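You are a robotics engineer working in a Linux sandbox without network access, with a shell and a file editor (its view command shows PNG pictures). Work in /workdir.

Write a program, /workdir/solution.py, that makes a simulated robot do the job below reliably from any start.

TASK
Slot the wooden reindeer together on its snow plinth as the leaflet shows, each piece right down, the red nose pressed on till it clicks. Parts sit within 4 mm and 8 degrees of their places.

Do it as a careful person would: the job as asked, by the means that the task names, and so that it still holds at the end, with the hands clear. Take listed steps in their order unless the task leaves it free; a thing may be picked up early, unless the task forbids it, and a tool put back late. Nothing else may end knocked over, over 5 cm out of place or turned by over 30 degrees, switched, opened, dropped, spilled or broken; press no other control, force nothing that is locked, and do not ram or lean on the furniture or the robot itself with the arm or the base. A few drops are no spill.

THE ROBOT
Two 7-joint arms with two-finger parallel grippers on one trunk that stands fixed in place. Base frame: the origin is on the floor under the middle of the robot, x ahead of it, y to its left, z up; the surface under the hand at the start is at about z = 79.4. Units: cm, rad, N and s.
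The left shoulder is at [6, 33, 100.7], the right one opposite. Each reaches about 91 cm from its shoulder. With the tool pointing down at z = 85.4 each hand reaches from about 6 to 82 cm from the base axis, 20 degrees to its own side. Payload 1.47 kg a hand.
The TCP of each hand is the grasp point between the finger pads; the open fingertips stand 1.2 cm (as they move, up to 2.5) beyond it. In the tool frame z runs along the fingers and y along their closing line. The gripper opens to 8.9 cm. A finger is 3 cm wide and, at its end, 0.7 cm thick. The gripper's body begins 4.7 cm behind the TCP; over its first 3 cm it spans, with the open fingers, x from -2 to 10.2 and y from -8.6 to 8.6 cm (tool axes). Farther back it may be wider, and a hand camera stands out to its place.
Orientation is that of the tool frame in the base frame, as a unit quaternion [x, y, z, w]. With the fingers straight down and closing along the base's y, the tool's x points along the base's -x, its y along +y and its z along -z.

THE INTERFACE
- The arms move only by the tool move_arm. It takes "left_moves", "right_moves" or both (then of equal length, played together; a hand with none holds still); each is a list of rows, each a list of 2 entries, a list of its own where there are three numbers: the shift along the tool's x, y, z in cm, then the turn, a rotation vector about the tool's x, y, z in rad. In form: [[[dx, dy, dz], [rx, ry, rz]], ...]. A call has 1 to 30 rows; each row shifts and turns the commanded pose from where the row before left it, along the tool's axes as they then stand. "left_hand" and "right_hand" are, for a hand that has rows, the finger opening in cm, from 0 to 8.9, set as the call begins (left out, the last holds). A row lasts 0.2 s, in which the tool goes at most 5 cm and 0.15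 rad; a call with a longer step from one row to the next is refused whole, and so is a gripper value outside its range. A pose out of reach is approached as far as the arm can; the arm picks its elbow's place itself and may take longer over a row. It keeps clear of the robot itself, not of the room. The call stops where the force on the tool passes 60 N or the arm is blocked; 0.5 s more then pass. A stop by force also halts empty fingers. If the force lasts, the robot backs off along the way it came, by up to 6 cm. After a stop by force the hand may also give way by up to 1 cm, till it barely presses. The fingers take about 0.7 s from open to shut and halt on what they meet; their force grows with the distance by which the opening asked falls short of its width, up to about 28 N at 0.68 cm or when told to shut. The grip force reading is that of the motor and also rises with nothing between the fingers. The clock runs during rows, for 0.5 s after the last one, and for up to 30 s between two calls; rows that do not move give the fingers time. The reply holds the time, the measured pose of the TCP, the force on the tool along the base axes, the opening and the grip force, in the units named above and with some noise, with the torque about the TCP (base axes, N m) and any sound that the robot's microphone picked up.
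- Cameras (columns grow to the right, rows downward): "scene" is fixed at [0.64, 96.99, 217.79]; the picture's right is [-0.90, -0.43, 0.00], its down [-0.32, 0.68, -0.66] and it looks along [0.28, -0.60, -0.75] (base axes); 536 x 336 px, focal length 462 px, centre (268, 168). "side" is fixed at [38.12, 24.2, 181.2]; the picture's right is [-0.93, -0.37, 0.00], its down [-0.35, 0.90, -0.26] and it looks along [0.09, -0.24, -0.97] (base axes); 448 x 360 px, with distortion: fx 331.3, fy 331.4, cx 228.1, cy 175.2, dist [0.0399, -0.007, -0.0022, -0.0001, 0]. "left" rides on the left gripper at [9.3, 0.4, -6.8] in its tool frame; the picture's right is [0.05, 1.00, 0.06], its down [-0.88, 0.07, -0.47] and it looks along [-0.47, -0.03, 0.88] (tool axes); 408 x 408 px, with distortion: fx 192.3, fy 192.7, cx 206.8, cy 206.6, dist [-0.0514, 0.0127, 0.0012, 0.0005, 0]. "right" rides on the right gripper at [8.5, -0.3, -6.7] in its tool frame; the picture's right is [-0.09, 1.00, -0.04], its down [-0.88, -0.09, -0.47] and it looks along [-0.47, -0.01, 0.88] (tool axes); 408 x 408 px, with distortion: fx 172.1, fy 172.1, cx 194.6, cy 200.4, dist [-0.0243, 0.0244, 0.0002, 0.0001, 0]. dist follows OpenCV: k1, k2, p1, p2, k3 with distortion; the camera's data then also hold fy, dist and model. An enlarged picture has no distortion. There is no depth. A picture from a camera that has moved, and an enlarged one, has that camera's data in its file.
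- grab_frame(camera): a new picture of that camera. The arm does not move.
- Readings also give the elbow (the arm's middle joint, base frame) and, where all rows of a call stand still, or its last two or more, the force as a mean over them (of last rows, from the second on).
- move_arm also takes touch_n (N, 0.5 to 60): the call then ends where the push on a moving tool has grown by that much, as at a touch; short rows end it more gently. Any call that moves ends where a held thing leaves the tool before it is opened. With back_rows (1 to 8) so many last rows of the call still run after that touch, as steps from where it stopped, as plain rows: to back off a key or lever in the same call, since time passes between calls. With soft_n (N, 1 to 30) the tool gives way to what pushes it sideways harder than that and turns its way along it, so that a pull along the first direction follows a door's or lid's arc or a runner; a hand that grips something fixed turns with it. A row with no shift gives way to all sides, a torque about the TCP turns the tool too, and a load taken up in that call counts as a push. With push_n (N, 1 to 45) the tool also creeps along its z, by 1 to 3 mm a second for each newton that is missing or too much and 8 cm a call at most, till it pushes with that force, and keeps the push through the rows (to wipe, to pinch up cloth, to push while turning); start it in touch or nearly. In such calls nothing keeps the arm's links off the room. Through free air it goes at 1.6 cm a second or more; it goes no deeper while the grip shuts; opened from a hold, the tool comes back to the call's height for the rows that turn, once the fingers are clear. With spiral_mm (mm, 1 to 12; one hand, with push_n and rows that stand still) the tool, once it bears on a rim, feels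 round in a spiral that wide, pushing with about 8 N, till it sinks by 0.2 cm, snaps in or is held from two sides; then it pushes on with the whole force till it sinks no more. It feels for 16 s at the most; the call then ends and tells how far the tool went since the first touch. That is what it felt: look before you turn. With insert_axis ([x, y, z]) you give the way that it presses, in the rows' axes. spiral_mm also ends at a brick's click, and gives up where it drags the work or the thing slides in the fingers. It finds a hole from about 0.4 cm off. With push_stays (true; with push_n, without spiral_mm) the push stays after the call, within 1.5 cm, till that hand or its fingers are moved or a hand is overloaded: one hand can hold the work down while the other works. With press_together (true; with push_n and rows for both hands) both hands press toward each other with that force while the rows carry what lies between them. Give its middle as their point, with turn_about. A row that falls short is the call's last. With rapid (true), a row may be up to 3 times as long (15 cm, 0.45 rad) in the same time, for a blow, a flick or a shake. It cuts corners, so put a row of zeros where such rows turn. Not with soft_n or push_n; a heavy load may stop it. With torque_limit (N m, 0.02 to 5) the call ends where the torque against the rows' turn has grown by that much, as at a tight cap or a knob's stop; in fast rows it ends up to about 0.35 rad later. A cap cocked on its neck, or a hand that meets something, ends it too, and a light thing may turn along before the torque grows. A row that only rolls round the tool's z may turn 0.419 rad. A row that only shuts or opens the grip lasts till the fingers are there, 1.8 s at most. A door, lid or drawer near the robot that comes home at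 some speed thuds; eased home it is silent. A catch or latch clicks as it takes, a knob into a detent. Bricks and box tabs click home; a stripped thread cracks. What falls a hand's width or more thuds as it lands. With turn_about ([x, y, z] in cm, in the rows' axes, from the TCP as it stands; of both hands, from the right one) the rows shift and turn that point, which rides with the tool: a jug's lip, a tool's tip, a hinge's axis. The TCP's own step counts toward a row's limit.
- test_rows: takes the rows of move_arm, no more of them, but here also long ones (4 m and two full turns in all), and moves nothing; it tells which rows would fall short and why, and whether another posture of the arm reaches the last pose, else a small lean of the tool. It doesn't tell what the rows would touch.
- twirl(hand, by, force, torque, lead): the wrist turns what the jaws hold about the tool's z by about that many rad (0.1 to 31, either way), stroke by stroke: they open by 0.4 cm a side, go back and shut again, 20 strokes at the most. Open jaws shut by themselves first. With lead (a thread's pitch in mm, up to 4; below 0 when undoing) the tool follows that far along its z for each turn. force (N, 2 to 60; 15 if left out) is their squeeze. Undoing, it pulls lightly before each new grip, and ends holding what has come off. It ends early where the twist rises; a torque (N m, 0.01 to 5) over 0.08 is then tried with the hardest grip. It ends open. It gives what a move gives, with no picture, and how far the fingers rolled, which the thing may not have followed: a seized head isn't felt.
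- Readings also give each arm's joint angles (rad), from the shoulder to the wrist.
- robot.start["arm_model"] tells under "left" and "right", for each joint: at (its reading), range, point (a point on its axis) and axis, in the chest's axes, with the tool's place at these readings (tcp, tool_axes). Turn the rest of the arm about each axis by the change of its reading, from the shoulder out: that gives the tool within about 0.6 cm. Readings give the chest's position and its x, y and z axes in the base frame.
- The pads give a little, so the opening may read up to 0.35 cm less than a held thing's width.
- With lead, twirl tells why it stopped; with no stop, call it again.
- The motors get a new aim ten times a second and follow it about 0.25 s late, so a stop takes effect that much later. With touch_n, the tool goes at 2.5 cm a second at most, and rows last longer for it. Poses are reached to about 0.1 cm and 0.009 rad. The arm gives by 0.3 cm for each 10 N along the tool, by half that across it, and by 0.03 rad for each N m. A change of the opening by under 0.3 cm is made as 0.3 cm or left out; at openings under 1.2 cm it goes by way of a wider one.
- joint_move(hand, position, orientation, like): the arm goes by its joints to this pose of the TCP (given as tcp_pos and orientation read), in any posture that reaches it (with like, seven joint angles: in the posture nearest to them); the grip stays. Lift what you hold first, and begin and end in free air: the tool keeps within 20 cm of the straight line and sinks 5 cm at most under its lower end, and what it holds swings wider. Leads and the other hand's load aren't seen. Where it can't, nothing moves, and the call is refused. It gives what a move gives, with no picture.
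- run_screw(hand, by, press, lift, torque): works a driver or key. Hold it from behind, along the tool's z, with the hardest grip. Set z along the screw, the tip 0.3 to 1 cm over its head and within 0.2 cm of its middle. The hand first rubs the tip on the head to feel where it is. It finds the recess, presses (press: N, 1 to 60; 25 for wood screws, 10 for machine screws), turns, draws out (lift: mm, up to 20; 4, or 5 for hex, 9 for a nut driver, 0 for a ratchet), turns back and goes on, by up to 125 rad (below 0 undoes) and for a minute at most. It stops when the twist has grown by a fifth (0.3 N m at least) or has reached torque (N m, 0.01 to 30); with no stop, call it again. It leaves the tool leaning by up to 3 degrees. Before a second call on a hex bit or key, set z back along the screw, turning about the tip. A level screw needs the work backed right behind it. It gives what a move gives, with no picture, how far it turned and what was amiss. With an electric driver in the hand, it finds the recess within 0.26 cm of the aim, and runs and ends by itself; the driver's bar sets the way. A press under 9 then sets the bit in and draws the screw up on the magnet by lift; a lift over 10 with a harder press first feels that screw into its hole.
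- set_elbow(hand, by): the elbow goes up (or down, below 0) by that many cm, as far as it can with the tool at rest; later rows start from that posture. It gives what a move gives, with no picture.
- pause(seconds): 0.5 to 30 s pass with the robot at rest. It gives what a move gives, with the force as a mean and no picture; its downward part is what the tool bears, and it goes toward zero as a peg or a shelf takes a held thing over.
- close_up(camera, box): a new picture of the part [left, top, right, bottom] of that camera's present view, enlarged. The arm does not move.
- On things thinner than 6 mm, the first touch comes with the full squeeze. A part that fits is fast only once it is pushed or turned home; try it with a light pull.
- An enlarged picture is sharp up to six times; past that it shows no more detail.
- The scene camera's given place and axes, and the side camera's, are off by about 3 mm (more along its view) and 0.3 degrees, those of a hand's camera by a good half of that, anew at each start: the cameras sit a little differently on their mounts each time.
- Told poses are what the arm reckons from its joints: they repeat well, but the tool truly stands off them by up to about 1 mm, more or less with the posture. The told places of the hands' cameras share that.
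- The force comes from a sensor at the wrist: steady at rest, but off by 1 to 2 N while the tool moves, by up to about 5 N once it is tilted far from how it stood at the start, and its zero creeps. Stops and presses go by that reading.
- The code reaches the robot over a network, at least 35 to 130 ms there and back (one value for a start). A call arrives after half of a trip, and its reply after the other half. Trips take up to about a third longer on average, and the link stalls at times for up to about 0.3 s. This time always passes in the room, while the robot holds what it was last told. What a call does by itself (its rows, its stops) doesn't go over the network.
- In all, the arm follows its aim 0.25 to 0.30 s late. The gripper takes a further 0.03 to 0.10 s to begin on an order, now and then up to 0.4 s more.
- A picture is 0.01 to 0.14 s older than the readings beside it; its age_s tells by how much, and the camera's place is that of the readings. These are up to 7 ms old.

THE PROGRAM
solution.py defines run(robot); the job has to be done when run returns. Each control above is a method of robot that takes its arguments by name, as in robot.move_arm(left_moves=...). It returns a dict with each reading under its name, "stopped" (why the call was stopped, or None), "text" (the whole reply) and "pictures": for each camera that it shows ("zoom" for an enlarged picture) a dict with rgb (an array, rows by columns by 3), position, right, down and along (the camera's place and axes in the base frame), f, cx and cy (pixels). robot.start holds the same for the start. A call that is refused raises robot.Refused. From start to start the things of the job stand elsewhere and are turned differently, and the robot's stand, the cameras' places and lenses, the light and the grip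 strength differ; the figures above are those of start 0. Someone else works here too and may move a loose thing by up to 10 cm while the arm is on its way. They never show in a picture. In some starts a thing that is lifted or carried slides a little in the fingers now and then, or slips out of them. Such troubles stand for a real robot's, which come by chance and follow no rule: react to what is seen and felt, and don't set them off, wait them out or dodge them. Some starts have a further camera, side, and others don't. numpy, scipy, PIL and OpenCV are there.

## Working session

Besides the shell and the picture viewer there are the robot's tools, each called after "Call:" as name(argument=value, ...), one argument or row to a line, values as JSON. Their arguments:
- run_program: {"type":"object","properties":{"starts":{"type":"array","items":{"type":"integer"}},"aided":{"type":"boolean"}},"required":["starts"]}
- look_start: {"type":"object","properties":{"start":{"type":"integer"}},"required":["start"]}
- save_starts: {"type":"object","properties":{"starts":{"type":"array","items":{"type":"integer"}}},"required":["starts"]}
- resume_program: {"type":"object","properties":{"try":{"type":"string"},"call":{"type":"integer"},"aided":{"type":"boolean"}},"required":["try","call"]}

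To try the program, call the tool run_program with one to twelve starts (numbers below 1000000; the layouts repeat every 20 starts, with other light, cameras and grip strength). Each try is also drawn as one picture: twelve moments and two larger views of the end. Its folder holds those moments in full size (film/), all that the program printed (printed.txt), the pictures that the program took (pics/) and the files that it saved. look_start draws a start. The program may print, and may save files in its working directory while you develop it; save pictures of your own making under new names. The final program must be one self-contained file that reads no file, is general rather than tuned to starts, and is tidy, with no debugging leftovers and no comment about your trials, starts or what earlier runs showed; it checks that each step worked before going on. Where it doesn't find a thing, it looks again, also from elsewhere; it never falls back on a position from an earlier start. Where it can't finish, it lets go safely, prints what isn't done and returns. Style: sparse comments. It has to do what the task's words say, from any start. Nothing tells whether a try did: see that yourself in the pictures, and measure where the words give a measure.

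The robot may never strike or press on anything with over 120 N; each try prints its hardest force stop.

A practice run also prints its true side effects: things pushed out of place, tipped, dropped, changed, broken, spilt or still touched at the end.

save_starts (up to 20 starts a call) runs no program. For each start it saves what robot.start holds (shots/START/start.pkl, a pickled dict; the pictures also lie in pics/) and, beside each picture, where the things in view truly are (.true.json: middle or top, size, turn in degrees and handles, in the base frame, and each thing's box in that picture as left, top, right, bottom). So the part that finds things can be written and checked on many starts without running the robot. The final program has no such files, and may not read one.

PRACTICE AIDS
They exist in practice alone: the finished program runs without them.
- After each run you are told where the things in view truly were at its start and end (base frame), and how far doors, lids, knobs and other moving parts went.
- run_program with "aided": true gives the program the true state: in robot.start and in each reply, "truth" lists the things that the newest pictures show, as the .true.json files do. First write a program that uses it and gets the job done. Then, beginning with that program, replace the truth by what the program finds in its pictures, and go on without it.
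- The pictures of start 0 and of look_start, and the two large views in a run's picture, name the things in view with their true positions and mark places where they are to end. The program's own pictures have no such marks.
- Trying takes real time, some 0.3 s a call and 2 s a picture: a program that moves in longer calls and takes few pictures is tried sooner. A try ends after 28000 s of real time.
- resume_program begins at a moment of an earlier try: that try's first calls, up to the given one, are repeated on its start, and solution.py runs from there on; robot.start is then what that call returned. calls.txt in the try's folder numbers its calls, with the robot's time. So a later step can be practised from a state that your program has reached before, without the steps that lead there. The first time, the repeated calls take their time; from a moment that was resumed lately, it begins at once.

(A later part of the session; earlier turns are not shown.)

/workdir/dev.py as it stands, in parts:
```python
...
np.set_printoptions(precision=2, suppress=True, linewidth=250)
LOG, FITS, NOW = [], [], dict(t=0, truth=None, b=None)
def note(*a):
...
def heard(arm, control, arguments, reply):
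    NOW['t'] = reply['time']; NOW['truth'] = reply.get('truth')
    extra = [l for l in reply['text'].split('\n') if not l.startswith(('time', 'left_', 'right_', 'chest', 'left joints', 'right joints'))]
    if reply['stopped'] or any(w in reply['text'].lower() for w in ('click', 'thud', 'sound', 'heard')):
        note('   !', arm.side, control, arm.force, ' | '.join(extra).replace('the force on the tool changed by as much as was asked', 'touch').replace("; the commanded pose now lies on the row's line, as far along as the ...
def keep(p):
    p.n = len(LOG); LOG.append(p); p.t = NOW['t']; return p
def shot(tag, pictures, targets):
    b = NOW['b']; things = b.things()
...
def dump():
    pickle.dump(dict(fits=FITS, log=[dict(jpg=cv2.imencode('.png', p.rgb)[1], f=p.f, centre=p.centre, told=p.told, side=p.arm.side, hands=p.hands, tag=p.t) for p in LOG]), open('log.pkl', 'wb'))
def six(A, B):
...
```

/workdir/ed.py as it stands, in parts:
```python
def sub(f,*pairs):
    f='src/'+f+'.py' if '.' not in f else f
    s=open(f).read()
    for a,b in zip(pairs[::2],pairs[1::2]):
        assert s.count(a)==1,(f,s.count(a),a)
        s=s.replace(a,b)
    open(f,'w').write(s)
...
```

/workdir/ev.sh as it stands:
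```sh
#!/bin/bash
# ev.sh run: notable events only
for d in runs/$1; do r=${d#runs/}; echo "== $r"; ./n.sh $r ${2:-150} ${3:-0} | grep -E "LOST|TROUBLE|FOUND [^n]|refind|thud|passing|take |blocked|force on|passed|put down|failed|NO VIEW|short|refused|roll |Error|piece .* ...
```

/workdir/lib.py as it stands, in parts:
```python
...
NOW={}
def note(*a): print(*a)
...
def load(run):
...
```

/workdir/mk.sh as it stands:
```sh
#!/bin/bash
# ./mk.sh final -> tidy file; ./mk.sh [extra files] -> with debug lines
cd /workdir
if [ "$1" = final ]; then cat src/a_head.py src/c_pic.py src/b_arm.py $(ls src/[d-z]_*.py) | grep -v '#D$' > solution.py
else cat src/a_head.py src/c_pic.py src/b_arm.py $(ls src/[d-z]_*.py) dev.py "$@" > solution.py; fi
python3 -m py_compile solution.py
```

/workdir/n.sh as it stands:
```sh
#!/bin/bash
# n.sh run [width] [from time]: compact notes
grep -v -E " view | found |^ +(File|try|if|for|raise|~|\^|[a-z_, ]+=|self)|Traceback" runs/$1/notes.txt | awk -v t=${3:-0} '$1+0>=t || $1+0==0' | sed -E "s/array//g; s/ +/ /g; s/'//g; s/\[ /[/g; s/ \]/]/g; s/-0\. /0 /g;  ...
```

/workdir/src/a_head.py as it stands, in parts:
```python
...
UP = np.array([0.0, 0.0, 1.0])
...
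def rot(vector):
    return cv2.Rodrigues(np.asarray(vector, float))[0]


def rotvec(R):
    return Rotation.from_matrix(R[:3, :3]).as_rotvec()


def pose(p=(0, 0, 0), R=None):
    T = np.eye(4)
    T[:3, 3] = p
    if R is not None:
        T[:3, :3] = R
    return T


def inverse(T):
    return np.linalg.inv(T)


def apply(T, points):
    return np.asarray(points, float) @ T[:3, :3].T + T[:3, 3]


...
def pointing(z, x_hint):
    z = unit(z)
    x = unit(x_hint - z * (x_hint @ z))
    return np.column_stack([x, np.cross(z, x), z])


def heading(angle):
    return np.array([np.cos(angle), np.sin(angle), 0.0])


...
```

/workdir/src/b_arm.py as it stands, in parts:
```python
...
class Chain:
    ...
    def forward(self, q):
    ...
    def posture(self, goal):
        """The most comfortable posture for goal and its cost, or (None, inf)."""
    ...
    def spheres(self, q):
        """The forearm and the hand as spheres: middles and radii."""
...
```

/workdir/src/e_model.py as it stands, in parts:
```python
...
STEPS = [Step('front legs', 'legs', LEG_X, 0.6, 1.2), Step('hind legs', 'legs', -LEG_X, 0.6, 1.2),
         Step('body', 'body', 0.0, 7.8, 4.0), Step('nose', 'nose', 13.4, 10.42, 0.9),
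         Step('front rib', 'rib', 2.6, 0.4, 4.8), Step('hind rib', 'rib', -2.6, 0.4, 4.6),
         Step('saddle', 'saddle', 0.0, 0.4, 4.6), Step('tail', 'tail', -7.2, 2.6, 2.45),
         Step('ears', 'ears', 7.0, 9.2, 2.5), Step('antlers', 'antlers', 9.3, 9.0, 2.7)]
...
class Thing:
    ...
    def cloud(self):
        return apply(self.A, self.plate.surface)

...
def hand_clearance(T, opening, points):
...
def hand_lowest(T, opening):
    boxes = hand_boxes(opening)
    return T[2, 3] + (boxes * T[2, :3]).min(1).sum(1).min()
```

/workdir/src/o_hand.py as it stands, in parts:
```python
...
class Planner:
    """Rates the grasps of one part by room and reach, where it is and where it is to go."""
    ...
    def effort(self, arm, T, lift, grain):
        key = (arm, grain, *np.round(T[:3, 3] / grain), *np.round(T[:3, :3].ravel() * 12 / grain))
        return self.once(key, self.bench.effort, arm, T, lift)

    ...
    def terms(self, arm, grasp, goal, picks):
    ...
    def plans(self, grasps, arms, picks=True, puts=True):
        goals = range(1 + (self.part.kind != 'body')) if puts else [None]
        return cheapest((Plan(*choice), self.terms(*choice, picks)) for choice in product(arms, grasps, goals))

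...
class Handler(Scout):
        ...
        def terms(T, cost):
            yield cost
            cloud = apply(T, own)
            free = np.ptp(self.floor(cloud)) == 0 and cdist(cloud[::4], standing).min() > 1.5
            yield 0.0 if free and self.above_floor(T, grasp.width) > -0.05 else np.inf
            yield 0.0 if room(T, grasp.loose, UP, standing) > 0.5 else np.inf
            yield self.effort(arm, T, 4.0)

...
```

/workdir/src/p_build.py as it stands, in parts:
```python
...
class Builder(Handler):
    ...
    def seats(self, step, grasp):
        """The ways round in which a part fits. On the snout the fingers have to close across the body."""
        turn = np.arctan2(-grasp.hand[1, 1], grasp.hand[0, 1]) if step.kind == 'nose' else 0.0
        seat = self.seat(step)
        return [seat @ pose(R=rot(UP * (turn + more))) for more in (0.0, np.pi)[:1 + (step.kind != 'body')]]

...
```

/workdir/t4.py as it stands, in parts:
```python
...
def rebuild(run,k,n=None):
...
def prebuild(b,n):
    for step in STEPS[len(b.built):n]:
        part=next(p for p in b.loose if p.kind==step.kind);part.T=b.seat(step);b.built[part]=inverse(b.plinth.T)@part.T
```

```bash
cd /workdir && cat ed.py && cat t4.py lib.py sh.py && python3 - <<'EOF'
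from ed import *
sub('dev.py', "    NOW['t'] = reply['time']; NOW['truth'] = reply.get('truth')\n",
"""    NOW['t'] = reply['time']; NOW['truth'] = reply.get('truth')
    pl = [np.array(t['centre']) for t in NOW['truth'] or [] if t['name'] == 'snow plinth']
    CALLS.append(dict(t=reply['time'], control=control, side=arm.side, q=arm.q, T=arm.T, oq=arm.other.q, force=arm.force, arguments=arguments, plinth=pl and pl[0], width=arm.width))
    if pl:
        if NOW.get('pl') is not None and np.linalg.norm(pl[0] - NOW['pl']) > 0.4: note('   PLINTH MOVED', len(CALLS) - 1, arm.side, control, pl[0] - NOW['pl'])
        NOW['pl'] = pl[0]
""", "LOG, FITS, NOW = [], [], dict", "LOG, FITS, CALLS, NOW = [], [], [], dict", "pickle.dump(dict(fits=FITS, ", "pickle.dump(dict(fits=FITS, calls=CALLS, ")
EOF
./mk.sh
```

```text
def sub(f,*pairs):
    f='src/'+f+'.py' if '.' not in f else f
    s=open(f).read()
    for a,b in zip(pairs[::2],pairs[1::2]):
        assert s.count(a)==1,(f,s.count(a),a)
        s=s.replace(a,b)
    open(f,'w').write(s)
def span(f,a,b,new):
    f='src/'+f+'.py' if '.' not in f else f
    s=open(f).read();i=s.index(a);j=s.index(b,i+1) if b else len(s)
    open(f,'w').write(s[:i]+new+s[j:])
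from lib import *
import lib
def off(p): return ''
lib.off=off
class FakeRobot:
    def __init__(s,n): s.start=start(n)
def rebuild(run,k,n=None):
    n=int(run.split('start')[1])%20 if n is None else n
    d,P=load(run);F,pics,th,tg=scene(d,P,k)
    b=Builder(FakeRobot(n));b.stretch[:]=F['stretch']
    F0=d['fits'][0];lv=lambda T:pose(T[:3,3],pointing(UP,T[:3,0]));b.board.T=lv(F0['things'][0][1]);b.plinth.T=lv(th[0].T)
    b.holders=[Thing('holder',t.plate,b.stretch,t.T) for t in th if t.kind=='holder']
    for t in th[10:]:
        p=next(p for p in b.parts if p.kind==t.kind and p.T is None);p.T=t.T
    b.truth=F['truth']
    return b,pics
def prebuild(b,n):
    for step in STEPS[len(b.built):n]:
        part=next(p for p in b.loose if p.kind==step.kind);part.T=b.seat(step);b.built[part]=inverse(b.plinth.T)@part.T
import glob,sys
NOW={}
def note(*a): print(*a)
def shot(*a): return ''
for _f in ['a_head','c_pic','b_arm']+sorted(x[4:-3] for x in glob.glob('src/[d-z]_*.py')):
    exec(compile(open(f'src/{_f}.py').read(),f'src/{_f}.py','exec'))
from util import *
import time
np.set_printoptions(precision=3,suppress=True,linewidth=200)
class FakeArm:
    def __init__(s,side): s.side=side; s.correction=np.eye(4); s.out=1 if side=='left' else -1
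def load(run):
    d=pickle.load(open(glob.glob(f'runs/{run}/log.pkl')[0],'rb'))
    arms={s:FakeArm(s) for s in('left','right')};P=[]
    for z in d['log']:
        T=z['told']
        p=Picture(dict(rgb=cv2.imdecode(z['jpg'],1),position=T[:3,3],right=T[:3,0],down=T[:3,1],along=T[:3,2],f=z['f'],cx=z['centre'][0]+.5,cy=z['centre'][1]+.5))
        p.arm=arms.get(z['side']);p.hands=z['hands'];p.tag=z['tag'];p.z=z;P.append(p)
    d['arms']=arms
    return d,P
def save(name,ims,cols=None,scale=1):
    cols=cols or len(ims);rows=[]
    for k in range(0,len(ims),cols):
        r=ims[k:k+cols];H=max(i.shape[0] for i in r)
        rows.append(np.hstack([np.pad(i,((0,H-i.shape[0]),(0,3),(0,0))) for i in r]))
    W=max(r.shape[1] for r in rows)
    im=np.vstack([np.pad(r,((0,3),(0,W-r.shape[1]),(0,0))) for r in rows])[...,::-1]
    if scale!=1: im=cv2.resize(im,None,fx=scale,fy=scale,interpolation=cv2.INTER_AREA)
    cv2.imwrite(name,im)
def draw(p,traces,k=2):
    im=cv2.resize(p.rgb,None,fx=k,fy=k,interpolation=cv2.INTER_CUBIC)
    for t in traces:
        if t.picture is not p: continue
        px=(t.lines()[0]+.5)*k-.5
        for q,h in zip(px,t.hits()): cv2.circle(im,tuple(np.round(q*16).astype(int)),12,(0,255,0) if h else (255,0,255),-1,cv2.LINE_AA,4)
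    return im
NAMES={'legs':'pair of legs','rib':'reindeer rib','saddle':'red saddle','tail':'white tail','ears':'pair of ears','antlers':'pair of antlers','body':'reindeer body','nose':'red nose','plinth':'snow plinth'}
def err(t,T):
    c=min(T[NAMES[t.kind]],key=lambda x:np.linalg.norm(t.middle-x['centre']))
    y=np.degrees(np.arctan2(t.T[1,0],t.T[0,0]))
    return (t.middle-c['centre']).round(2),round(float((y-c['yaw']+90)%180-90),1)
PL=make_plates()
def scene(d,P,k):
    F=d['fits'][k];st=F['stretch'].copy();hs=iter(HOLDERS)
    th=[Thing(kind,holder(next(hs)[2]) if kind=='holder' else PL[kind],st,T.copy()) for kind,T,_ in F['things']]
    tg=[t for t,f in zip(th,F['things']) if f[2]];pics=[]
    for n,T in F['pics']:
        p=P[n];p.arm=None;p.told=T;p.offset=np.zeros(3);pics.append(p)
    return F,pics,th,tg
def overlay(d,P,k,z=1.3):
    F,pics,th,tg=scene(d,P,k);out=[]
    for p in pics:
        tr=[t for t in(Trace(p,x,th) for x in tg) if t.count]
        for t in tr:t.search(.1)
        im=draw(p,tr,z);cv2.putText(im,'#%d'%k,(3,14),0,.5,(255,255,0),1);out.append(im)
    return out
def rectify(p,O,a,b,xr,yr,ppc=60,gamma=1.0,grid=1.0,polys=()):
    import rect as R_
    T=p.T;c=dict(rgb=p.rgb,position=T[:3,3],right=T[:3,0],down=T[:3,1],along=T[:3,2],f=p.f,cx=p.centre[0]+.5,cy=p.centre[1]+.5)
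    return R_.rect(c,O,a,b,xr,yr,ppc,gamma,grid,polys)
def six(A, B):
    D = inverse(A) @ B
    return np.r_[D[:3, 3], np.degrees(rotvec(D))]
def off(p): return ''
from lib import *
# sh.py run k k k ... [run2 k ...]
ims=[];z=1.0;cols=4
for a in sys.argv[1:]:
    if a.startswith('z'): z=float(a[1:])
    elif a.startswith('c'): cols=int(a[1:])
    elif '_' in a: d,P=load(a)
    elif a.startswith('r'): ims+=[cv2.resize(p.rgb,None,fx=z,fy=z) for p in scene(d,P,int(a[1:]))[1]]
    else: ims+=overlay(d,P,int(a),z)
save('v/a.png',ims,cols)
```

Call:
run_program(
  starts=[14,125],
  aided=true,
)

```text
start 14: the program ran to its end; ended at 1505 s after 1020 calls; force stops 0; side effects: deer tail on the floor; picture: runs/037_start14/film.png
truly, at the start (base frame, cm): pair of legs middle [72.4, 28.9, 87.2], turned 15.0 degrees; pair of legs middle [70.5, 17.1, 87.2], turned -171.0 degrees; reindeer rib middle [62.7, 31.5, 84.2], turned 83.0 degrees; reindeer rib middle [61.3, 19.4, 84.2], turned 83.0 degrees; red saddle middle [52.4, 26.6, 84.5], turned 83.0 degrees; white tail middle [46.4, -15.9, 84.1], turned 83.0 degrees; pair of ears middle [47.7, -29.6, 83.1], turned 77.0 degrees; pair of antlers middle [55.1, -25.1, 86.1], turned 83.0 degrees; reindeer body middle [65.7, -26.7, 87.1], turned -97.0 degrees; red nose middle [41.4, -10.9, 81.4], turned 165.0 degrees; reindeer board middle [58.5, -0.9, 81.6], turned -97.0 degrees; snow plinth middle [63.2, -0.4, 82.3], turned -97.0 degrees
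truly, at the end (base frame, cm): pair of legs middle [74.8, 20.8, 84.4], turned -81.0 degrees; pair of legs middle [69.0, 6.6, 81.7], turned 149.0 degrees; reindeer rib middle [65.7, 20.0, 84.4], turned 69.0 degrees; reindeer rib middle [65.8, 15.9, 83.9], turned 94.0 degrees; red saddle middle [65.7, 18.6, 84.2], turned -94.0 degrees; white tail middle [119.1, 89.1, 1.1], turned -17.0 degrees; pair of ears middle [57.2, 14.4, 84.2], turned -37.0 degrees; pair of antlers middle [50.7, 5.3, 86.1], turned -36.0 degrees; reindeer body middle [64.0, 16.2, 83.8], turned -113.0 degrees; red nose middle [55.0, 8.4, 82.6], turned -113.0 degrees
Not done: antlers (the antlers and its place were not both seen).

start 125: the program ran to its end; ended at 776 s after 530 calls; force stops 0; side effects: none; picture: runs/037_start125/film.png
truly, at the start (base frame, cm): pair of legs middle [54.5, 25.0, 88.5], turned -98.0 degrees; pair of legs middle [52.8, 12.6, 88.5], turned 132.0 degrees; reindeer rib middle [43.8, 26.8, 85.5], turned 81.0 degrees; reindeer rib middle [41.7, 15.9, 85.5], turned 81.0 degrees; red saddle middle [35.6, 22.0, 85.8], turned 81.0 degrees; white tail middle [28.7, -17.8, 85.4], turned 81.0 degrees; pair of ears middle [26.7, -31.1, 84.4], turned 81.0 degrees; pair of antlers middle [38.6, -25.3, 87.4], turned 98.0 degrees; reindeer body middle [46.5, -28.6, 88.4], turned -99.0 degrees; red nose middle [25.3, -12.8, 83.5], turned -179.0 degrees; snow plinth middle [44.9, -3.7, 83.5], turned -99.0 degrees; reindeer board middle [40.4, -4.0, 82.8], turned -99.0 degrees; reindeer leaflet middle [69.4, -4.4, 95.3], turned -90.0 degrees
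truly, at the end (base frame, cm): pair of legs middle [45.8, 1.2, 89.1], turned 172.0 degrees; pair of legs middle [44.4, -8.7, 89.1], turned 172.0 degrees; reindeer rib middle [45.4, -1.2, 94.3], turned 172.0 degrees; reindeer rib middle [44.7, -6.2, 94.3], turned -8.0 degrees; red saddle middle [45.1, -3.7, 94.6], turned -8.0 degrees; white tail middle [46.0, 3.1, 96.2], turned -8.0 degrees; pair of ears middle [26.6, -31.1, 84.4], turned 81.0 degrees; pair of antlers middle [38.5, -25.3, 87.4], turned 98.0 degrees; reindeer body middle [44.7, -6.5, 96.8], turned -98.0 degrees; red nose middle [43.3, -16.6, 102.3], turned -177.0 degrees; brass candle cup middle [50.4, -60.4, 84.2], turned -140.0 degrees; brass candle cup middle [56.7, -59.8, 84.2], turned -128.0 degrees; snow plinth middle [45.0, -3.7, 83.5], turned -98.0 degrees; reindeer board middle [40.4, -4.0, 82.8], turned -99.0 degrees; beeswax candle middle [64.1, -58.5, 86.9], turned -99.0 degrees
Not done: ears, antlers (the left hand did not get to where it was needed).
```

```bash
cd /workdir && ./n.sh 036_start120 200 60 | grep -v confirm | head -40; tail -3 runs/036_start120/calls.txt; nproc; free -g
```

```text
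 80.5 pick legs left faces .32 tip [. 0 7.98] [. -1. .] [. 0 -1.] z [. 0 -1.]
 88.2 grip .64 .63 [.5 -.3 .3] [0 -.04 -.01]
 94.9 elbow left [.09 .83 1.14 1.04 -.81 1.45 -2.29] [.24 .69 .75 1.05 -.49 1.35 -2.4]
 98.2 support #2 [170 .97 283 .99] [[.06 .08 0  0  0  -.09]] [.03 -.02 .07]
 98.2 piece legs #3 .97 [-.12 -.04 -.02 0 -.02 -.] 0 [82 .89 223 1.0] true [.09 -.18 .06] 0
 100.1 support #4 [157 .94 270 .99] [[.01 -.01 0  0  0  .02]] [.02 -.02 .06]
 100.1 piece legs #5 .95 [. 0 .02 0 -.01 .] 0 [89 .83 271 .99] true [.08 -.09 .1] 0
 103.9 ! left move_arm [.5 -.2 -.4] row 4 left hand: touch
 103.9 down [.09 1.11 .]
 105.6 support #6 [161 .95 277 .99] [[-.02 -.02 0  0  0  .02]] [.01 0 .07]
 105.6 piece legs #7 .98 [.02 0 0 0 .03 .] 0 [85 .92 240 1.0] true [.11 -.11 .09] 0
 107.2 support #8 [163 .94 276 1.0] [[0  .01 0  0  0  -.03]] [.02 0 .06]
 107.2 piece legs #9 .95 [. -.03 0 . -.11 -.] 0 [87 .82 270 1.0] true [.14 -.11 .11] 0
 111.2 ! left move_arm [.4 -.4 -.3] row 4 left hand: touch
 111.2 down [.08 1.18 .01]
 112.9 support #10 [163 .94 277 1.0] [[.02 0  0  0  0  .03]] [.01 -.02 .06]
 112.9 piece legs #11 .96 [.01 .03 .01 0 .04 .] 0 [85 .86 241 1.0] true [.05 -.11 .09] 0
 114.5 support #12 [162 .94 278 .99] [[-.01 -.01 0  0  0  .01]] [.01 -.01 .06]
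 114.5 piece legs #13 .96 [.03 -.03 -.02 0 -.11 .] 0 [89 .87 268 .99] true [.12 -.11 .13] 0
 118.5 ! left move_arm [.6 -.7 -.1] row 4 left hand: touch
 118.5 down [.01 1.17 .01]
 120.1 support #14 [170 .94 277 .99] [[-.01 .02 0  0  0  -.07]] [.01 -.01 .06]
 120.1 piece legs #15 .97 [-.02 0 -.01 0 -.03 -.] 0 [84 .9 240 1.0] true [.06 -.13 .08] 0
 121.7 support #16 [147 .97 278 .99] [[0  0  0  0  0  .02]] [.02 -.01 .06]
 121.7 piece legs #17 .97 [-.03 -.01 .01 0 .03 .] 0 [88 .89 269 1.0] true [.12 -.11 .07] 0
 126.7 ! left move_arm [.3 -.8 -.3] row 7 left hand: touch
 126.7 down [.02 0 .01]
 130.0 support #18 [171 .96 249 1.0] [[.09 0  0  0  0  -.44]] [.02 -.02 .06]
 130.0 piece legs #19 .96 [.03 .07 .01 .62 -.3 -.1] 0 [105 .87 261 1.0] true [.09 -.11 .15] 0
 130.0 SEATED front legs .02 .01 .42
 130.0 crowded right
 140.1 pick legs left faces .32 tip [. 0 7.98] [. -1. .] [. 0 -1.] z [0 0 -1.]
 150.1 grip .64 .63 [.3 -.6 -.6] [.01 .02 -.06]
 155.5 ! left move_arm [.5 -.2 -.5] row 9 left hand: the held thing left the tool; the commanded pose is now the measured one
 155.5 LOST legs slipped out of the fingers [-12.17 1.5 13.32]
 155.5 TROUBLE the legs slipped out of the fingers
 156.5 ! left move_arm [. -.3 -.7] heard: thud
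 160.0 ! left joint_move [.4 -.3 .] heard: thud
 167.7 search legs [-23.56 .44 -10.58 13.42] #29
 204.1 search legs [-14 14 -22 8] #38
187 410.4 s test_rows
188 412.6 s move_arm
189 412.7 s close_up
2
               total        used        free      shared  buff/cache   available
Mem:               3           0           3           0           0           3
Swap:              0           0           0
```

```bash
cd /workdir && sed -i 's/LOST|TROUBLE/PLINTH|LOST|TROUBLE/' ev.sh && ./ev.sh 037_start14 170 | head -24; ./ev.sh 037_start125 170 | head -14
```

```text
== 037_start14
 125.0 travel failed right [-1.29 .86 1.92 2.28 -1.25 .5 -2.33] [-.86 .83 1.79 2.25 1.47 -.63 1.38]
 203.0 roll None None
 218.3 put down nose [. -. 1.] [. . -1.]
 256.9 roll left [50.56 6.84 82.45]
 288.6 NO VIEW left
 563.2 PLINTH MOVED 228 right joint_move [-3.9 -12.9 .]
 602.6 refind .97 [13.47 -2.09 0 . 0 -20.66] #73
 602.6 piece ears #75 .43 [. 0 . 0 0 -.] 21 [17 .75] true [-.01 .03 .23] 1
 608.9 piece ears #77 .37 [. 0 0 . 0 -.] 21 [11 .45 8 .2] true [-.02 .01 .22] 1
 613.6 piece ears #79 .31 [. 0 0 0 0 -.] 15 [22 .5] true [-.03 0  .14] 1
 613.6 TROUBLE the ears and its place were not both seen
 613.6 put down ears [. -. 1.] [. -. -1.]
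 656.8 FOUND ears .93 [-4.05 -12.59 1.59] y [-1. -.01 -.] z [0 0 1.] true [.07 -.03 .08] 0
 656.8 NO VIEW left
 712.1 LOST antlers has been moved [25.5 -5.11 4.72]
 712.1 TROUBLE the antlers has been moved
 735.7 FOUND antlers .79 [25.96 -5.77 4.66] y [.01 1. .04] z [0 -.04 1.] true [-.12 -.02 .15] 5
 756.6 PLINTH MOVED 300 right move_arm [1.1 1.9 .]
 765.4 PLINTH MOVED 304 right move_arm [1.3 2.3 .]
 765.4 ! right move_arm [-.1 -.1 .1] heard: thud thud thud thud
 772.0 ! right move_arm [.3 -.2 .5] heard: thud
 777.5 refind .98 [-5. .58 0 . 0 -3.37] #106
 784.9 refind .97 [-.34 .17 0 . 0 -1.06] #109
== 037_start125
 135.9 TROUBLE the front legs did not go in
 135.9 put down legs [-. . 1.] [.02 0  -1.]
 166.7 FOUND legs .97 [-3.88 -12.12 5.87] y [-1. -.05 .] z [. 0 1.] true [.01 .02 -.12] 0
 194.7 travel short left .46 .0 [-.15 .87 1.48 1.56 -.87 1.5 -1.94] [.01 .53 1.04 1.61 -.47 1.28 -2.16]
 541.9 NO VIEW right
 568.0 travel failed left [-1.88 .84 2.41 2.26 -.38 1.25 -2.55] [.85 .74 .7 1.06 -.46 1.45 -.27]
 568.0 TROUBLE the left hand did not get to where it was needed
 576.9 NO VIEW right
 600.3 travel failed left [-1.88 .28 1.95 2.27 -2.04 -.91 -.61] [.86 .74 .7 1.06 -.46 1.45 -.27]
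 600.3 TROUBLE the left hand did not get to where it was needed
 605.5 NO VIEW right
 628.5 travel failed left [-1.89 .29 1.96 2.29 -2.03 -.9 -.63] [.86 .74 .7 1.06 -.46 1.45 -.27]
 628.5 TROUBLE the left hand did not get to where it was needed
```

```bash
cd /workdir && cat > j1.py <<'EOF'
from t4 import *
run, k = sys.argv[1], int(sys.argv[2])
d = pickle.load(open(f'runs/{run}/log.pkl', 'rb')); C = d['calls']
fk = max(i for i, f in enumerate(d['fits']) if f['t'] < C[k]['t'])
b, pics = rebuild(run, fk)
np.set_printoptions(precision=2)
for c in C[k-3:k+2]: print(c['t'], c['control'], c['side'], c['q'], c['T'][:3, 3], c['T'][:3, 2], c['force'], np.array(c['arguments'].get('like', [])))
c = C[k]; arm = getattr(b, c['side'])
q0 = C[k-1]['q'] if C[k-1]['side'] == c['side'] else C[k-1]['oq']
obs = np.vstack([p.cloud() for p in b.parts if p.T is not None])
print('top', obs[:, 2].max(), 'level', b.level)
for s in np.linspace(0, 1, 13):
    q = q0 + s * (c['q'] - q0)
    T = arm.chain.forward(q)[0]
    m, r = arm.chain.spheres(q)
    print('%.2f' % s, T[:3, 3], T[:3, 2], 'low %.1f' % hand_lowest(T, c['width']), 'clear %.1f' % hand_clearance(T, c['width'], obs), (cdist(m, obs).min(1) - r)[:8].min().round(1))
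EOF
python3 j1.py 037_start14 228
```

```text
553.5 move_arm right [ 0.29  0.8   0.69  1.05 -0.69  1.31 -2.11] [63.11  7.09 97.47] [ 0.24 -0.02 -0.97] [-0.1 -0.1  0.5] []
555.5 move_arm right [ 0.33  0.77  0.7   0.96 -0.66  1.42 -2.13] [ 61.98   7.22 102.27] [ 0.24 -0.02 -0.97] [0.  0.  0.8] []
559.8 move_arm right [ 0.27  0.65  0.73  1.04 -0.65  1.33 -2.13] [ 61.98   7.26 107.59] [ 0.33  0.05 -0.94] [-0.2 -0.1  0.7] []
563.2 joint_move right [-2.13  0.89  2.48  2.2  -0.5   1.69 -1.96] [ 35.97 -36.03 108.63] [ 0.    0.01 -1.  ] [ 0.  -0.1  0.7] [-2.22  0.83  2.51  2.21 -0.45  1.65 -2.02]
564.3 move_arm right [-2.13  0.88  2.48  2.2  -0.5   1.69 -1.96] [ 36.01 -35.98 108.51] [ 0. -0. -1.] [-0.2  0.1  0.4] []
top 101.73261621548176 level 81.59192306235697
0.00 [ 62.03   7.22 107.64] [ 0.33  0.05 -0.94] low 104.7 clear 2.0 25.9
0.08 [ 62.63   2.16 104.44] [ 0.22  0.04 -0.98] low 101.6 clear 2.0 21.8
0.17 [ 62.35  -2.64 102.38] [ 0.12  0.05 -0.99] low 99.7 clear 1.8 18.8
0.25 [ 61.42  -7.13 101.39] [ 0.03  0.08 -1.  ] low 98.8 clear -0.3 17.6
0.33 [ 59.97 -11.35 101.31] [-0.03  0.11 -0.99] low 98.6 clear -0.0 16.9
0.42 [ 58.11 -15.33 101.97] [-0.07  0.15 -0.99] low 99.2 clear 0.7 18.0
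0.50 [ 55.85 -19.12 103.13] [-0.09  0.18 -0.98] low 100.3 clear 2.0 20.4
0.58 [ 53.21 -22.7  104.57] [-0.09  0.2  -0.98] low 101.7 clear 2.0 23.6
0.67 [ 50.22 -26.03 106.03] [-0.08  0.2  -0.98] low 103.2 clear 2.0 27.3
0.75 [ 46.91 -29.06 107.32] [-0.05  0.18 -0.98] low 104.5 clear 2.0 31.0
0.83 [ 43.37 -31.74 108.25] [-0.03  0.15 -0.99] low 105.5 clear 2.0 34.4
0.92 [ 39.7  -34.04 108.71] [-0.01  0.09 -1.  ] low 106.1 clear 2.0 37.2
1.00 [ 36.   -35.99 108.62] [ 0.  0. -1.] low 106.1 clear 2.0 39.3
```

```bash
cd /workdir && grep -l "has been moved" runs/*/notes.txt | tr '\n' ' '; echo; grep -H "LOST.*has been moved" runs/*/notes.txt | cut -c1-120 | head -20; grep -H "refind" runs/0[0-3]*/notes.txt | awk -F: '!s[$1]++' | cut -c1-130; ls runs | wc -l
```

```text
runs/008_start3/notes.txt runs/031_start108/notes.txt runs/034_start0/notes.txt runs/034_start100/notes.txt runs/037_start14/notes.txt 
runs/034_start0/notes.txt: 146.3 LOST legs has been moved [-20.02   5.8    5.76]
runs/034_start0/notes.txt: 510.1 LOST legs has been moved [ 28.91 -25.63   5.91]
runs/034_start0/notes.txt: 585.1 LOST legs has been moved [ 27.67 -25.65   6.64]
runs/034_start0/notes.txt: 797.9 LOST legs has been moved [ 27.44 -25.62   5.84]
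runs/034_start100/notes.txt: 135.2 LOST legs has been moved [-19.99   5.79   5.75]
runs/034_start100/notes.txt: 379.5 LOST rib has been moved [-20.1   -4.14   2.82]
runs/037_start14/notes.txt: 712.1 LOST antlers has been moved [25.5  -5.11  4.72]
runs/036_start1/notes.txt: 203.5 refind 0.97 [-1.88 -0.88  0.    0.    0.   -2.62] #22
runs/036_start125/notes.txt: 507.9 refind 0.98 [ -6.74  -3.45   0.     0.     0.   -31.33] #67
runs/036_start14/notes.txt: 618.2 refind 0.98 [ 6.49 -0.68  0.    0.    0.   -5.64] #77
runs/036_start34/notes.txt: 687.5 refind 0.92 [10.09 -1.81  0.    0.    0.    9.  ] #91
runs/037_start14/notes.txt: 602.6 refind 0.97 [ 13.47  -2.09   0.     0.     0.   -20.66] #73
93
```

View /workdir/runs/037_start125/film.png

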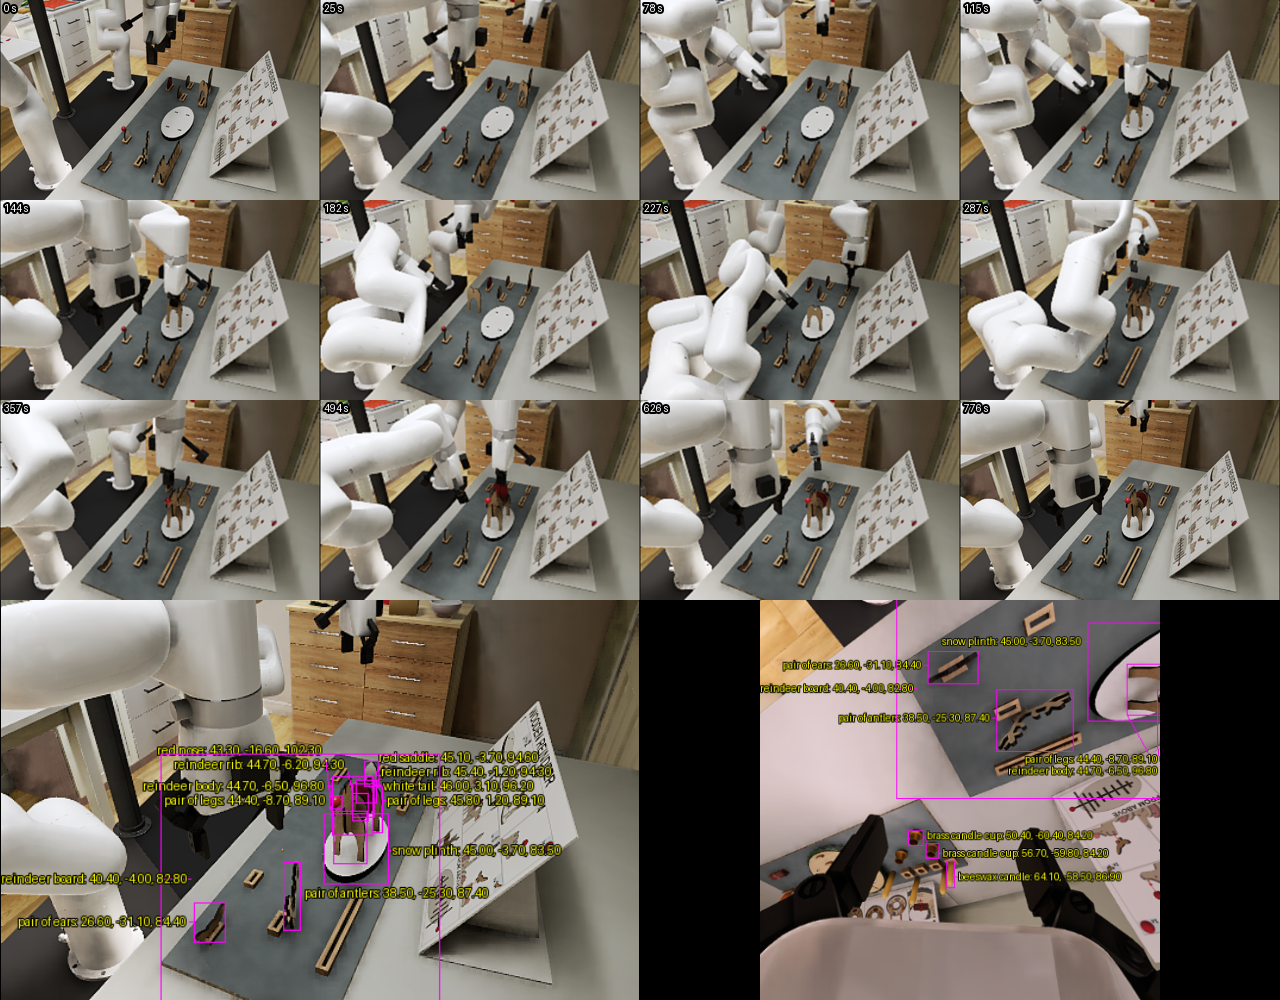

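```bash
cd /workdir && tail -8 runs/036_start120/notes.txt | cut -c1-200; cat runs/036_start120/printed.txt | tail -3; ls runs/036_start120; ./n.sh 037_start125 150 60 | head -42 | grep -v support
```

```text
 412.6 confirm body #84 0.0 [] [0. 0. 0. 0. 0. 0.]
 412.6 confirm antlers #85 0.0 [] [ 0.  0. -0.  0. -0. -0.]
 412.6 confirm saddle #86 0.89 [86, 99, 33] [-0.08  0.08  0.07  0.21 -0.02 -0.52]
 412.6 confirm nose #87 0.0 [] [-0.  0.  0.  0.  0. -0.]
 412.6 confirm rib #88 0.9 [71] [-0.02 -0.02 -0.   -0.13 -0.   -0.26]
 412.6 confirm rib #89 0.92 [65, 144, 142] [-0.01 -0.04  0.01 -0.1   0.02 -0.37]
 412.6 confirm ears #90 0.0 [] [ 0.  0. -0. -0.  0. -0.]
 412.6 confirm tail #91 0.0 [] [0. 0. 0. 0. 0. 0.]
calls.txt
film
film.png
notes.txt
pics
printed.txt
solution.py
 79.6 pick legs left faces .32 tip [. 0 8.13] [. -1. .] [. 0 -1.] z [0 0 -1.]
 83.9 confirm legs #1 .93 [134] [-.01 .04 .01 -.03 -.28 .03]
 88.6 grip .54 .58 [. -.4 .6] [.03 -.05 -.06]
 96.1 piece legs #3 .99 [.08 -.01 -1.14 0 -.54 -.] 0 [104 .95 280 1.0] true [-.03 -.03 -.04] 0
 100.1 ! left move_arm [. -.1 .3] row 3 left hand: touch
 100.1 down [.12 1.23 .01]
 101.7 piece legs #5 .99 [-.04 .02 -.04 0 .18 .] 0 [101 .97 270 1.0] true [.01 -.01 -.15] 0
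 103.2 piece legs #7 .95 [.01 .03 .01 0 -.01 .] 0 [105 .83 283 1.0] true [-.02 .05 -.07] 0
 106.8 ! left move_arm [.2 .1 .2] row 3 left hand: touch
 106.8 down [.11 1.16 .01]
 108.4 piece legs #9 .98 [-.09 -.05 .02 0 .54 -.] 0 [100 .95 269 .99] true [.02 .04 -.14] 1
 110.0 piece legs #11 .98 [-.03 -.01 -.01 0 .26 .] 0 [104 .92 282 1.0] true [.01 .04 -.06] 0
 113.9 ! left move_arm [.2 -.1 .3] row 3 left hand: touch
 113.9 down [.1 1.19 .01]
 115.5 piece legs #13 .97 [-.01 .05 .02 0 .03 -.] 0 [99 .93 267 .99] true [-.04 .02 -.14] 1
 117.0 piece legs #15 .98 [.01 -.03 -.01 0 -.02 .] 0 [104 .92 286 1.0] true [-.05 -.04 -.09] 0
 120.7 ! left move_arm [.1 -.2 .1] row 4 left hand: touch
 120.7 down [.12 1.22 .02]
 122.3 piece legs #17 .97 [-.07 -.03 -.02 0 .15 .] 0 [99 .89 267 1.0] true [.04 .01 -.1] 1
 124.0 piece legs #19 .97 [.03 .01 .03 0 0 .] 0 [103 .9 283 1.0] true [-.03 -.03 -.08] 0
 127.5 ! left move_arm [.5 .1 -.1] row 3 left hand: touch
 127.5 down [.05 1.18 .03]
 129.1 piece legs #21 .97 [-.06 .02 -.01 0 .39 -.] 0 [98 .9 267 1.0] true [-.01 -.01 -.07] 1
 130.7 piece legs #23 .98 [.02 -.01 .02 0 -.05 .] 0 [104 .95 284 1.0] true [.05 .02 -.12] 0
 134.3 ! left move_arm [.3 -.2 .3] row 3 left hand: touch
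 134.3 down [.05 1.19 .03]
 135.9 TROUBLE the front legs did not go in
 135.9 put down legs [-. . 1.] [.02 0  -1.]
 135.9 crowded left
 152.8 ! left move_arm [. .1 .4] row 13 left hand: touch
 166.7 confirm body #24 .92 [15 286] [.02 -.02 -.03 -.05 -.1 -.08]
```

```bash
cd /workdir && cat > j2.py <<'EOF'
from t4 import *
run, t0, t1 = sys.argv[1], float(sys.argv[2]), float(sys.argv[3])
d = pickle.load(open(f'runs/{run}/log.pkl', 'rb')); C = d['calls']
B = d['fits'][0]['things'][0][1]
np.set_printoptions(precision=3)
last = {}
for c in C:
    if t0 <= c['t'] <= t1 and c['control'] == 'move_arm':
        rows = np.array(c['arguments'][c['side'] + '_moves']); T0 = last[c['side']]
        ask = B[:3, :3].T @ T0[:3, :3] @ rows[:, 0].sum(0); got = B[:3, :3].T @ (c['T'][:3, 3] - T0[:3, 3])
        print('%.1f' % c['t'], c['side'], len(rows), 'ask', ask, 'got', got, 'at', apply(inverse(B), c['T'][:3, 3]), 'turn ask', np.degrees(rows[:, 1].sum(0)).round(2), np.degrees(rotvec(inverse(T0) @ c['T'])).round(2), c['arguments'].get('touch_n', ''))
    last[c['side']] = c['T']
EOF
python3 j2.py 037_start125 93 114
```

```text
94.3 left 10 ask [ 19.43  -11.423  -0.066] got [22.383 -5.331 -0.03 ] at [ 5.041  0.007 23.014] turn ask [ -0.23   0.02 -39.15] [ -0.09   0.34 -38.93] 
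96.1 left 6 ask [-0.044  0.035 -8.601] got [-0.088 -0.023 -8.54 ] at [ 4.953 -0.016 14.474] turn ask [-0.03 -0.34 -0.22] [-0.27 -0.55 -0.46] 
97.8 left 4 ask [ 0.019  0.069 -0.518] got [ 0.032  0.055 -0.53 ] at [ 4.985  0.039 13.944] turn ask [ 0.25 -0.33  0.31] [ 0.56 -0.16  0.57] 2.5
98.8 left 2 ask [-0.014  0.013 -0.238] got [ 0.004 -0.03  -0.19 ] at [ 4.99   0.01  13.754] turn ask [-0.32 -0.17 -0.26] [-0.71 -0.29 -0.57] 2.5
100.1 left 8 ask [-0.013  0.041 -1.787] got [ 0.017  0.023 -0.16 ] at [ 5.006  0.032 13.594] turn ask [0.4  0.12 0.31] [ 0.  0. -0.] 4
101.7 left 5 ask [ 0.  -0.   1.5] got [0.031 0.065 1.51 ] at [ 5.037  0.098 15.104] turn ask [ 0.  0. -0.] [ 0.  0. -0.] 
103.2 left 3 ask [-0.035 -0.037 -0.806] got [-0.048 -0.088 -0.83 ] at [ 4.99   0.01  14.274] turn ask [0.39 0.29 0.25] [0.71 0.29 0.57] 
104.6 left 2 ask [ 0.014  0.055 -0.287] got [-0.004  0.03  -0.25 ] at [ 4.985  0.039 14.024] turn ask [-0.32 -0.   -0.29] [-0.56  0.16 -0.57] 2.5
105.6 left 2 ask [ 0.019  0.026 -0.287] got [-0.016  0.038 -0.31 ] at [ 4.969  0.077 13.714] turn ask [ 0.25 -0.16  0.27] [ 0.56 -0.16  0.57] 2.5
106.8 left 7 ask [ 0.03  -0.013 -1.716] got [-0.003  0.02  -0.16 ] at [ 4.966  0.097 13.554] turn ask [-0.32 -0.   -0.29] [-0.  0.  0.] 4
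108.4 left 5 ask [-0.  -0.   1.5] got [0.069 0.01  1.53 ] at [ 5.036  0.108 15.084] turn ask [-0.  0.  0.] [-0.  0.  0.] 
110.0 left 3 ask [-0.077 -0.06  -0.817] got [-0.155 -0.043 -0.81 ] at [ 4.88   0.064 14.274] turn ask [-0.32  0.53 -0.98] [-0.57  0.16 -1.04] 
111.7 left 3 ask [ 0.076 -0.028 -0.298] got [ 0.105 -0.025 -0.34 ] at [ 4.985  0.039 13.934] turn ask [0.24 0.64 0.04] [0.26 0.44 0.  ] 2.5
112.6 left 2 ask [-0.029 -0.002 -0.209] got [-0.016  0.038 -0.21 ] at [ 4.969  0.077 13.724] turn ask [-0.02  0.2   0.04] [0.15 0.45 0.  ] 2.5
113.9 left 7 ask [-0.015 -0.037 -1.737] got [-0.008 -0.011 -0.15 ] at [ 4.961  0.066 13.574] turn ask [-0.16 -0.25  0.04] [ 0.01  0.11 -0.  ] 4
```

```bash
cd /workdir && cat util.py | head -30; python3 - <<'EOF'
import json,glob,numpy as np
own={'pair of legs','reindeer rib','red saddle','white tail','pair of ears','pair of antlers','reindeer body','red nose','snow plinth','reindeer board','reindeer leaflet'}
for n in range(20):
    seen={};lvl=None
    for f in glob.glob(f'shots/{n}/**/*.true.json',recursive=True):
        d=json.load(open(f)); d=d if isinstance(d,list) else d.get('things',d)
        for t in d:
            c=t.get('centre') or t.get('top')
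            if t['name']=='snow plinth': lvl=c[2]-0.9
            if t['name'] not in own: seen[(t['name'],round(c[0]),round(c[1]))]=(c[2],t.get('size'))
    tall=sorted(((round(z+ (s[2]/2 if s else 0)-lvl),k,[round(v) for v in s]) for k,(z,s) in seen.items()),reverse=True)[:2]
    print(n,round(lvl),tall)
EOF
```

```text
import json,glob,pickle,numpy as np
def things(s):
    th={}
    for f in sorted(glob.glob(f'shots/{s}/pics/*.true.json')):
        for t in json.load(open(f))['things']:
            th[(t['name'],tuple(t['centre']))]=t
    T={}
    for k,t in th.items(): T.setdefault(k[0],[]).append(t)
    return T
def start(s): return pickle.load(open(f'shots/{s}/start.pkl','rb'))
0 80 []
1 73 [(9, ('beeswax candle', 67, -60), [2, 2, 9]), (3, ('brass candle cup', 59, -62), [4, 4, 3])]
2 69 [(3, ('brass candle cup', 58, -53), [4, 4, 3])]
3 73 []
4 78 []
5 83 []
6 66 [(8, ('beeswax candle', 44, -50), [2, 2, 8])]
7 68 [(3, ('brass candle cup', 60, -57), [4, 4, 3]), (3, ('brass candle cup', 49, -55), [4, 4, 3])]
8 84 []
9 80 []
10 74 []
11 75 []
12 81 []
13 77 []
14 81 []
15 76 []
16 77 []
17 79 []
18 71 [(9, ('beeswax candle', 66, -54), [2, 2, 9]), (3, ('brass candle cup', 61, -56), [4, 4, 3])]
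19 76 []
```

```bash
cd /workdir && cat > j3.py <<'EOF'
from t4 import *
run, n = sys.argv[1], int(sys.argv[2])
b, pics = rebuild(run, 0); prebuild(b, n); step = STEPS[n]
part = next(p for p in b.loose if p.kind == step.kind)
P = Planner(b, part, lambda g: b.seats(step, g))
print(b.right.chain.range.T, b.right.chain.shoulder)
for arm in b.arms:
    for cost, plan in islice(P.plans([g for g in P.grasps if g.by != 'edges'], [arm]), 2):
        T = part.T @ plan.grasp.hand
        print(arm.side, round(cost, 2), np.array(list(P.terms(*plan, True))), T[:3, 3], T[:3, 2], T[:3, 0], arm.chain.posture(T)[0])
for lean in (0, .25, -.25, .5, -.5):
  for yaw in (0, np.pi):
    T = pose(part.middle + 2 * UP, part.T[:3, :3] @ rot([0, lean, 0]) @ pointing(-UP, heading(yaw)))
    print(lean, yaw, np.linalg.norm(T[:3, 3] - 25 * T[:3, 2] - b.right.chain.shoulder).round(1), b.right.chain.posture(T), b.effort(b.right, T, 2.5))
EOF
python3 j3.py 037_start125 8
```

```text
[[-3.054 -2.025 -3.054 -0.052 -3.054 -1.658 -3.054]
 [ 3.054  2.059  3.054  3.159  3.054  3.107  3.054]] [  6.013 -32.998 100.69 ]
left 2.75 [1.332 1.164 0.236 0.    0.019 0.    0.   ] [ 27.002 -28.806  86.623] [-0.001  0.    -1.   ] [-0.148 -0.989  0.   ] [ 0.839  0.827  0.632  1.268 -0.485  1.197 -0.23 ]
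left 2.81 [1.332 1.164 0.236 0.008 0.019 0.    0.048] [ 27.002 -28.806  86.623] [-0.001  0.    -1.   ] [-0.148 -0.989  0.   ] [ 0.839  0.827  0.632  1.268 -0.485  1.197 -0.23 ]
right 3.3 [ 2.441  0.     0.387  0.552  0.003  0.    -0.078] [ 27.292 -26.858  85.763] [-0.107 -0.709 -0.697] [-0.102 -0.689  0.717] [-1.774  0.173  2.534  2.623 -0.535  1.406  2.818]
right 3.4 [2.273 0.    0.387 0.697 0.001 0.    0.042] [ 26.372 -33.032  86.672] [-0.107 -0.709 -0.697] [-0.102 -0.689  0.717] [-1.551  0.561  2.186  2.743 -0.809  1.63   2.94 ]
0 0 23.3 (None, inf) inf
0 3.141592653589793 23.3 (None, inf) inf
0.25 0 22.5 (None, inf) inf
0.25 3.141592653589793 22.5 (None, inf) inf
-0.25 0 25.0 (None, inf) inf
-0.25 3.141592653589793 25.0 (None, inf) inf
0.5 0 22.7 (None, inf) inf
0.5 3.141592653589793 22.7 (None, inf) inf
-0.5 0 27.4 (None, inf) inf
-0.5 3.141592653589793 27.4 (array([-1.564,  1.015,  2.137,  2.796, -0.942,  1.716, -0.147]), np.float64(0.5751170524362381)) 0.5220294518108786
```

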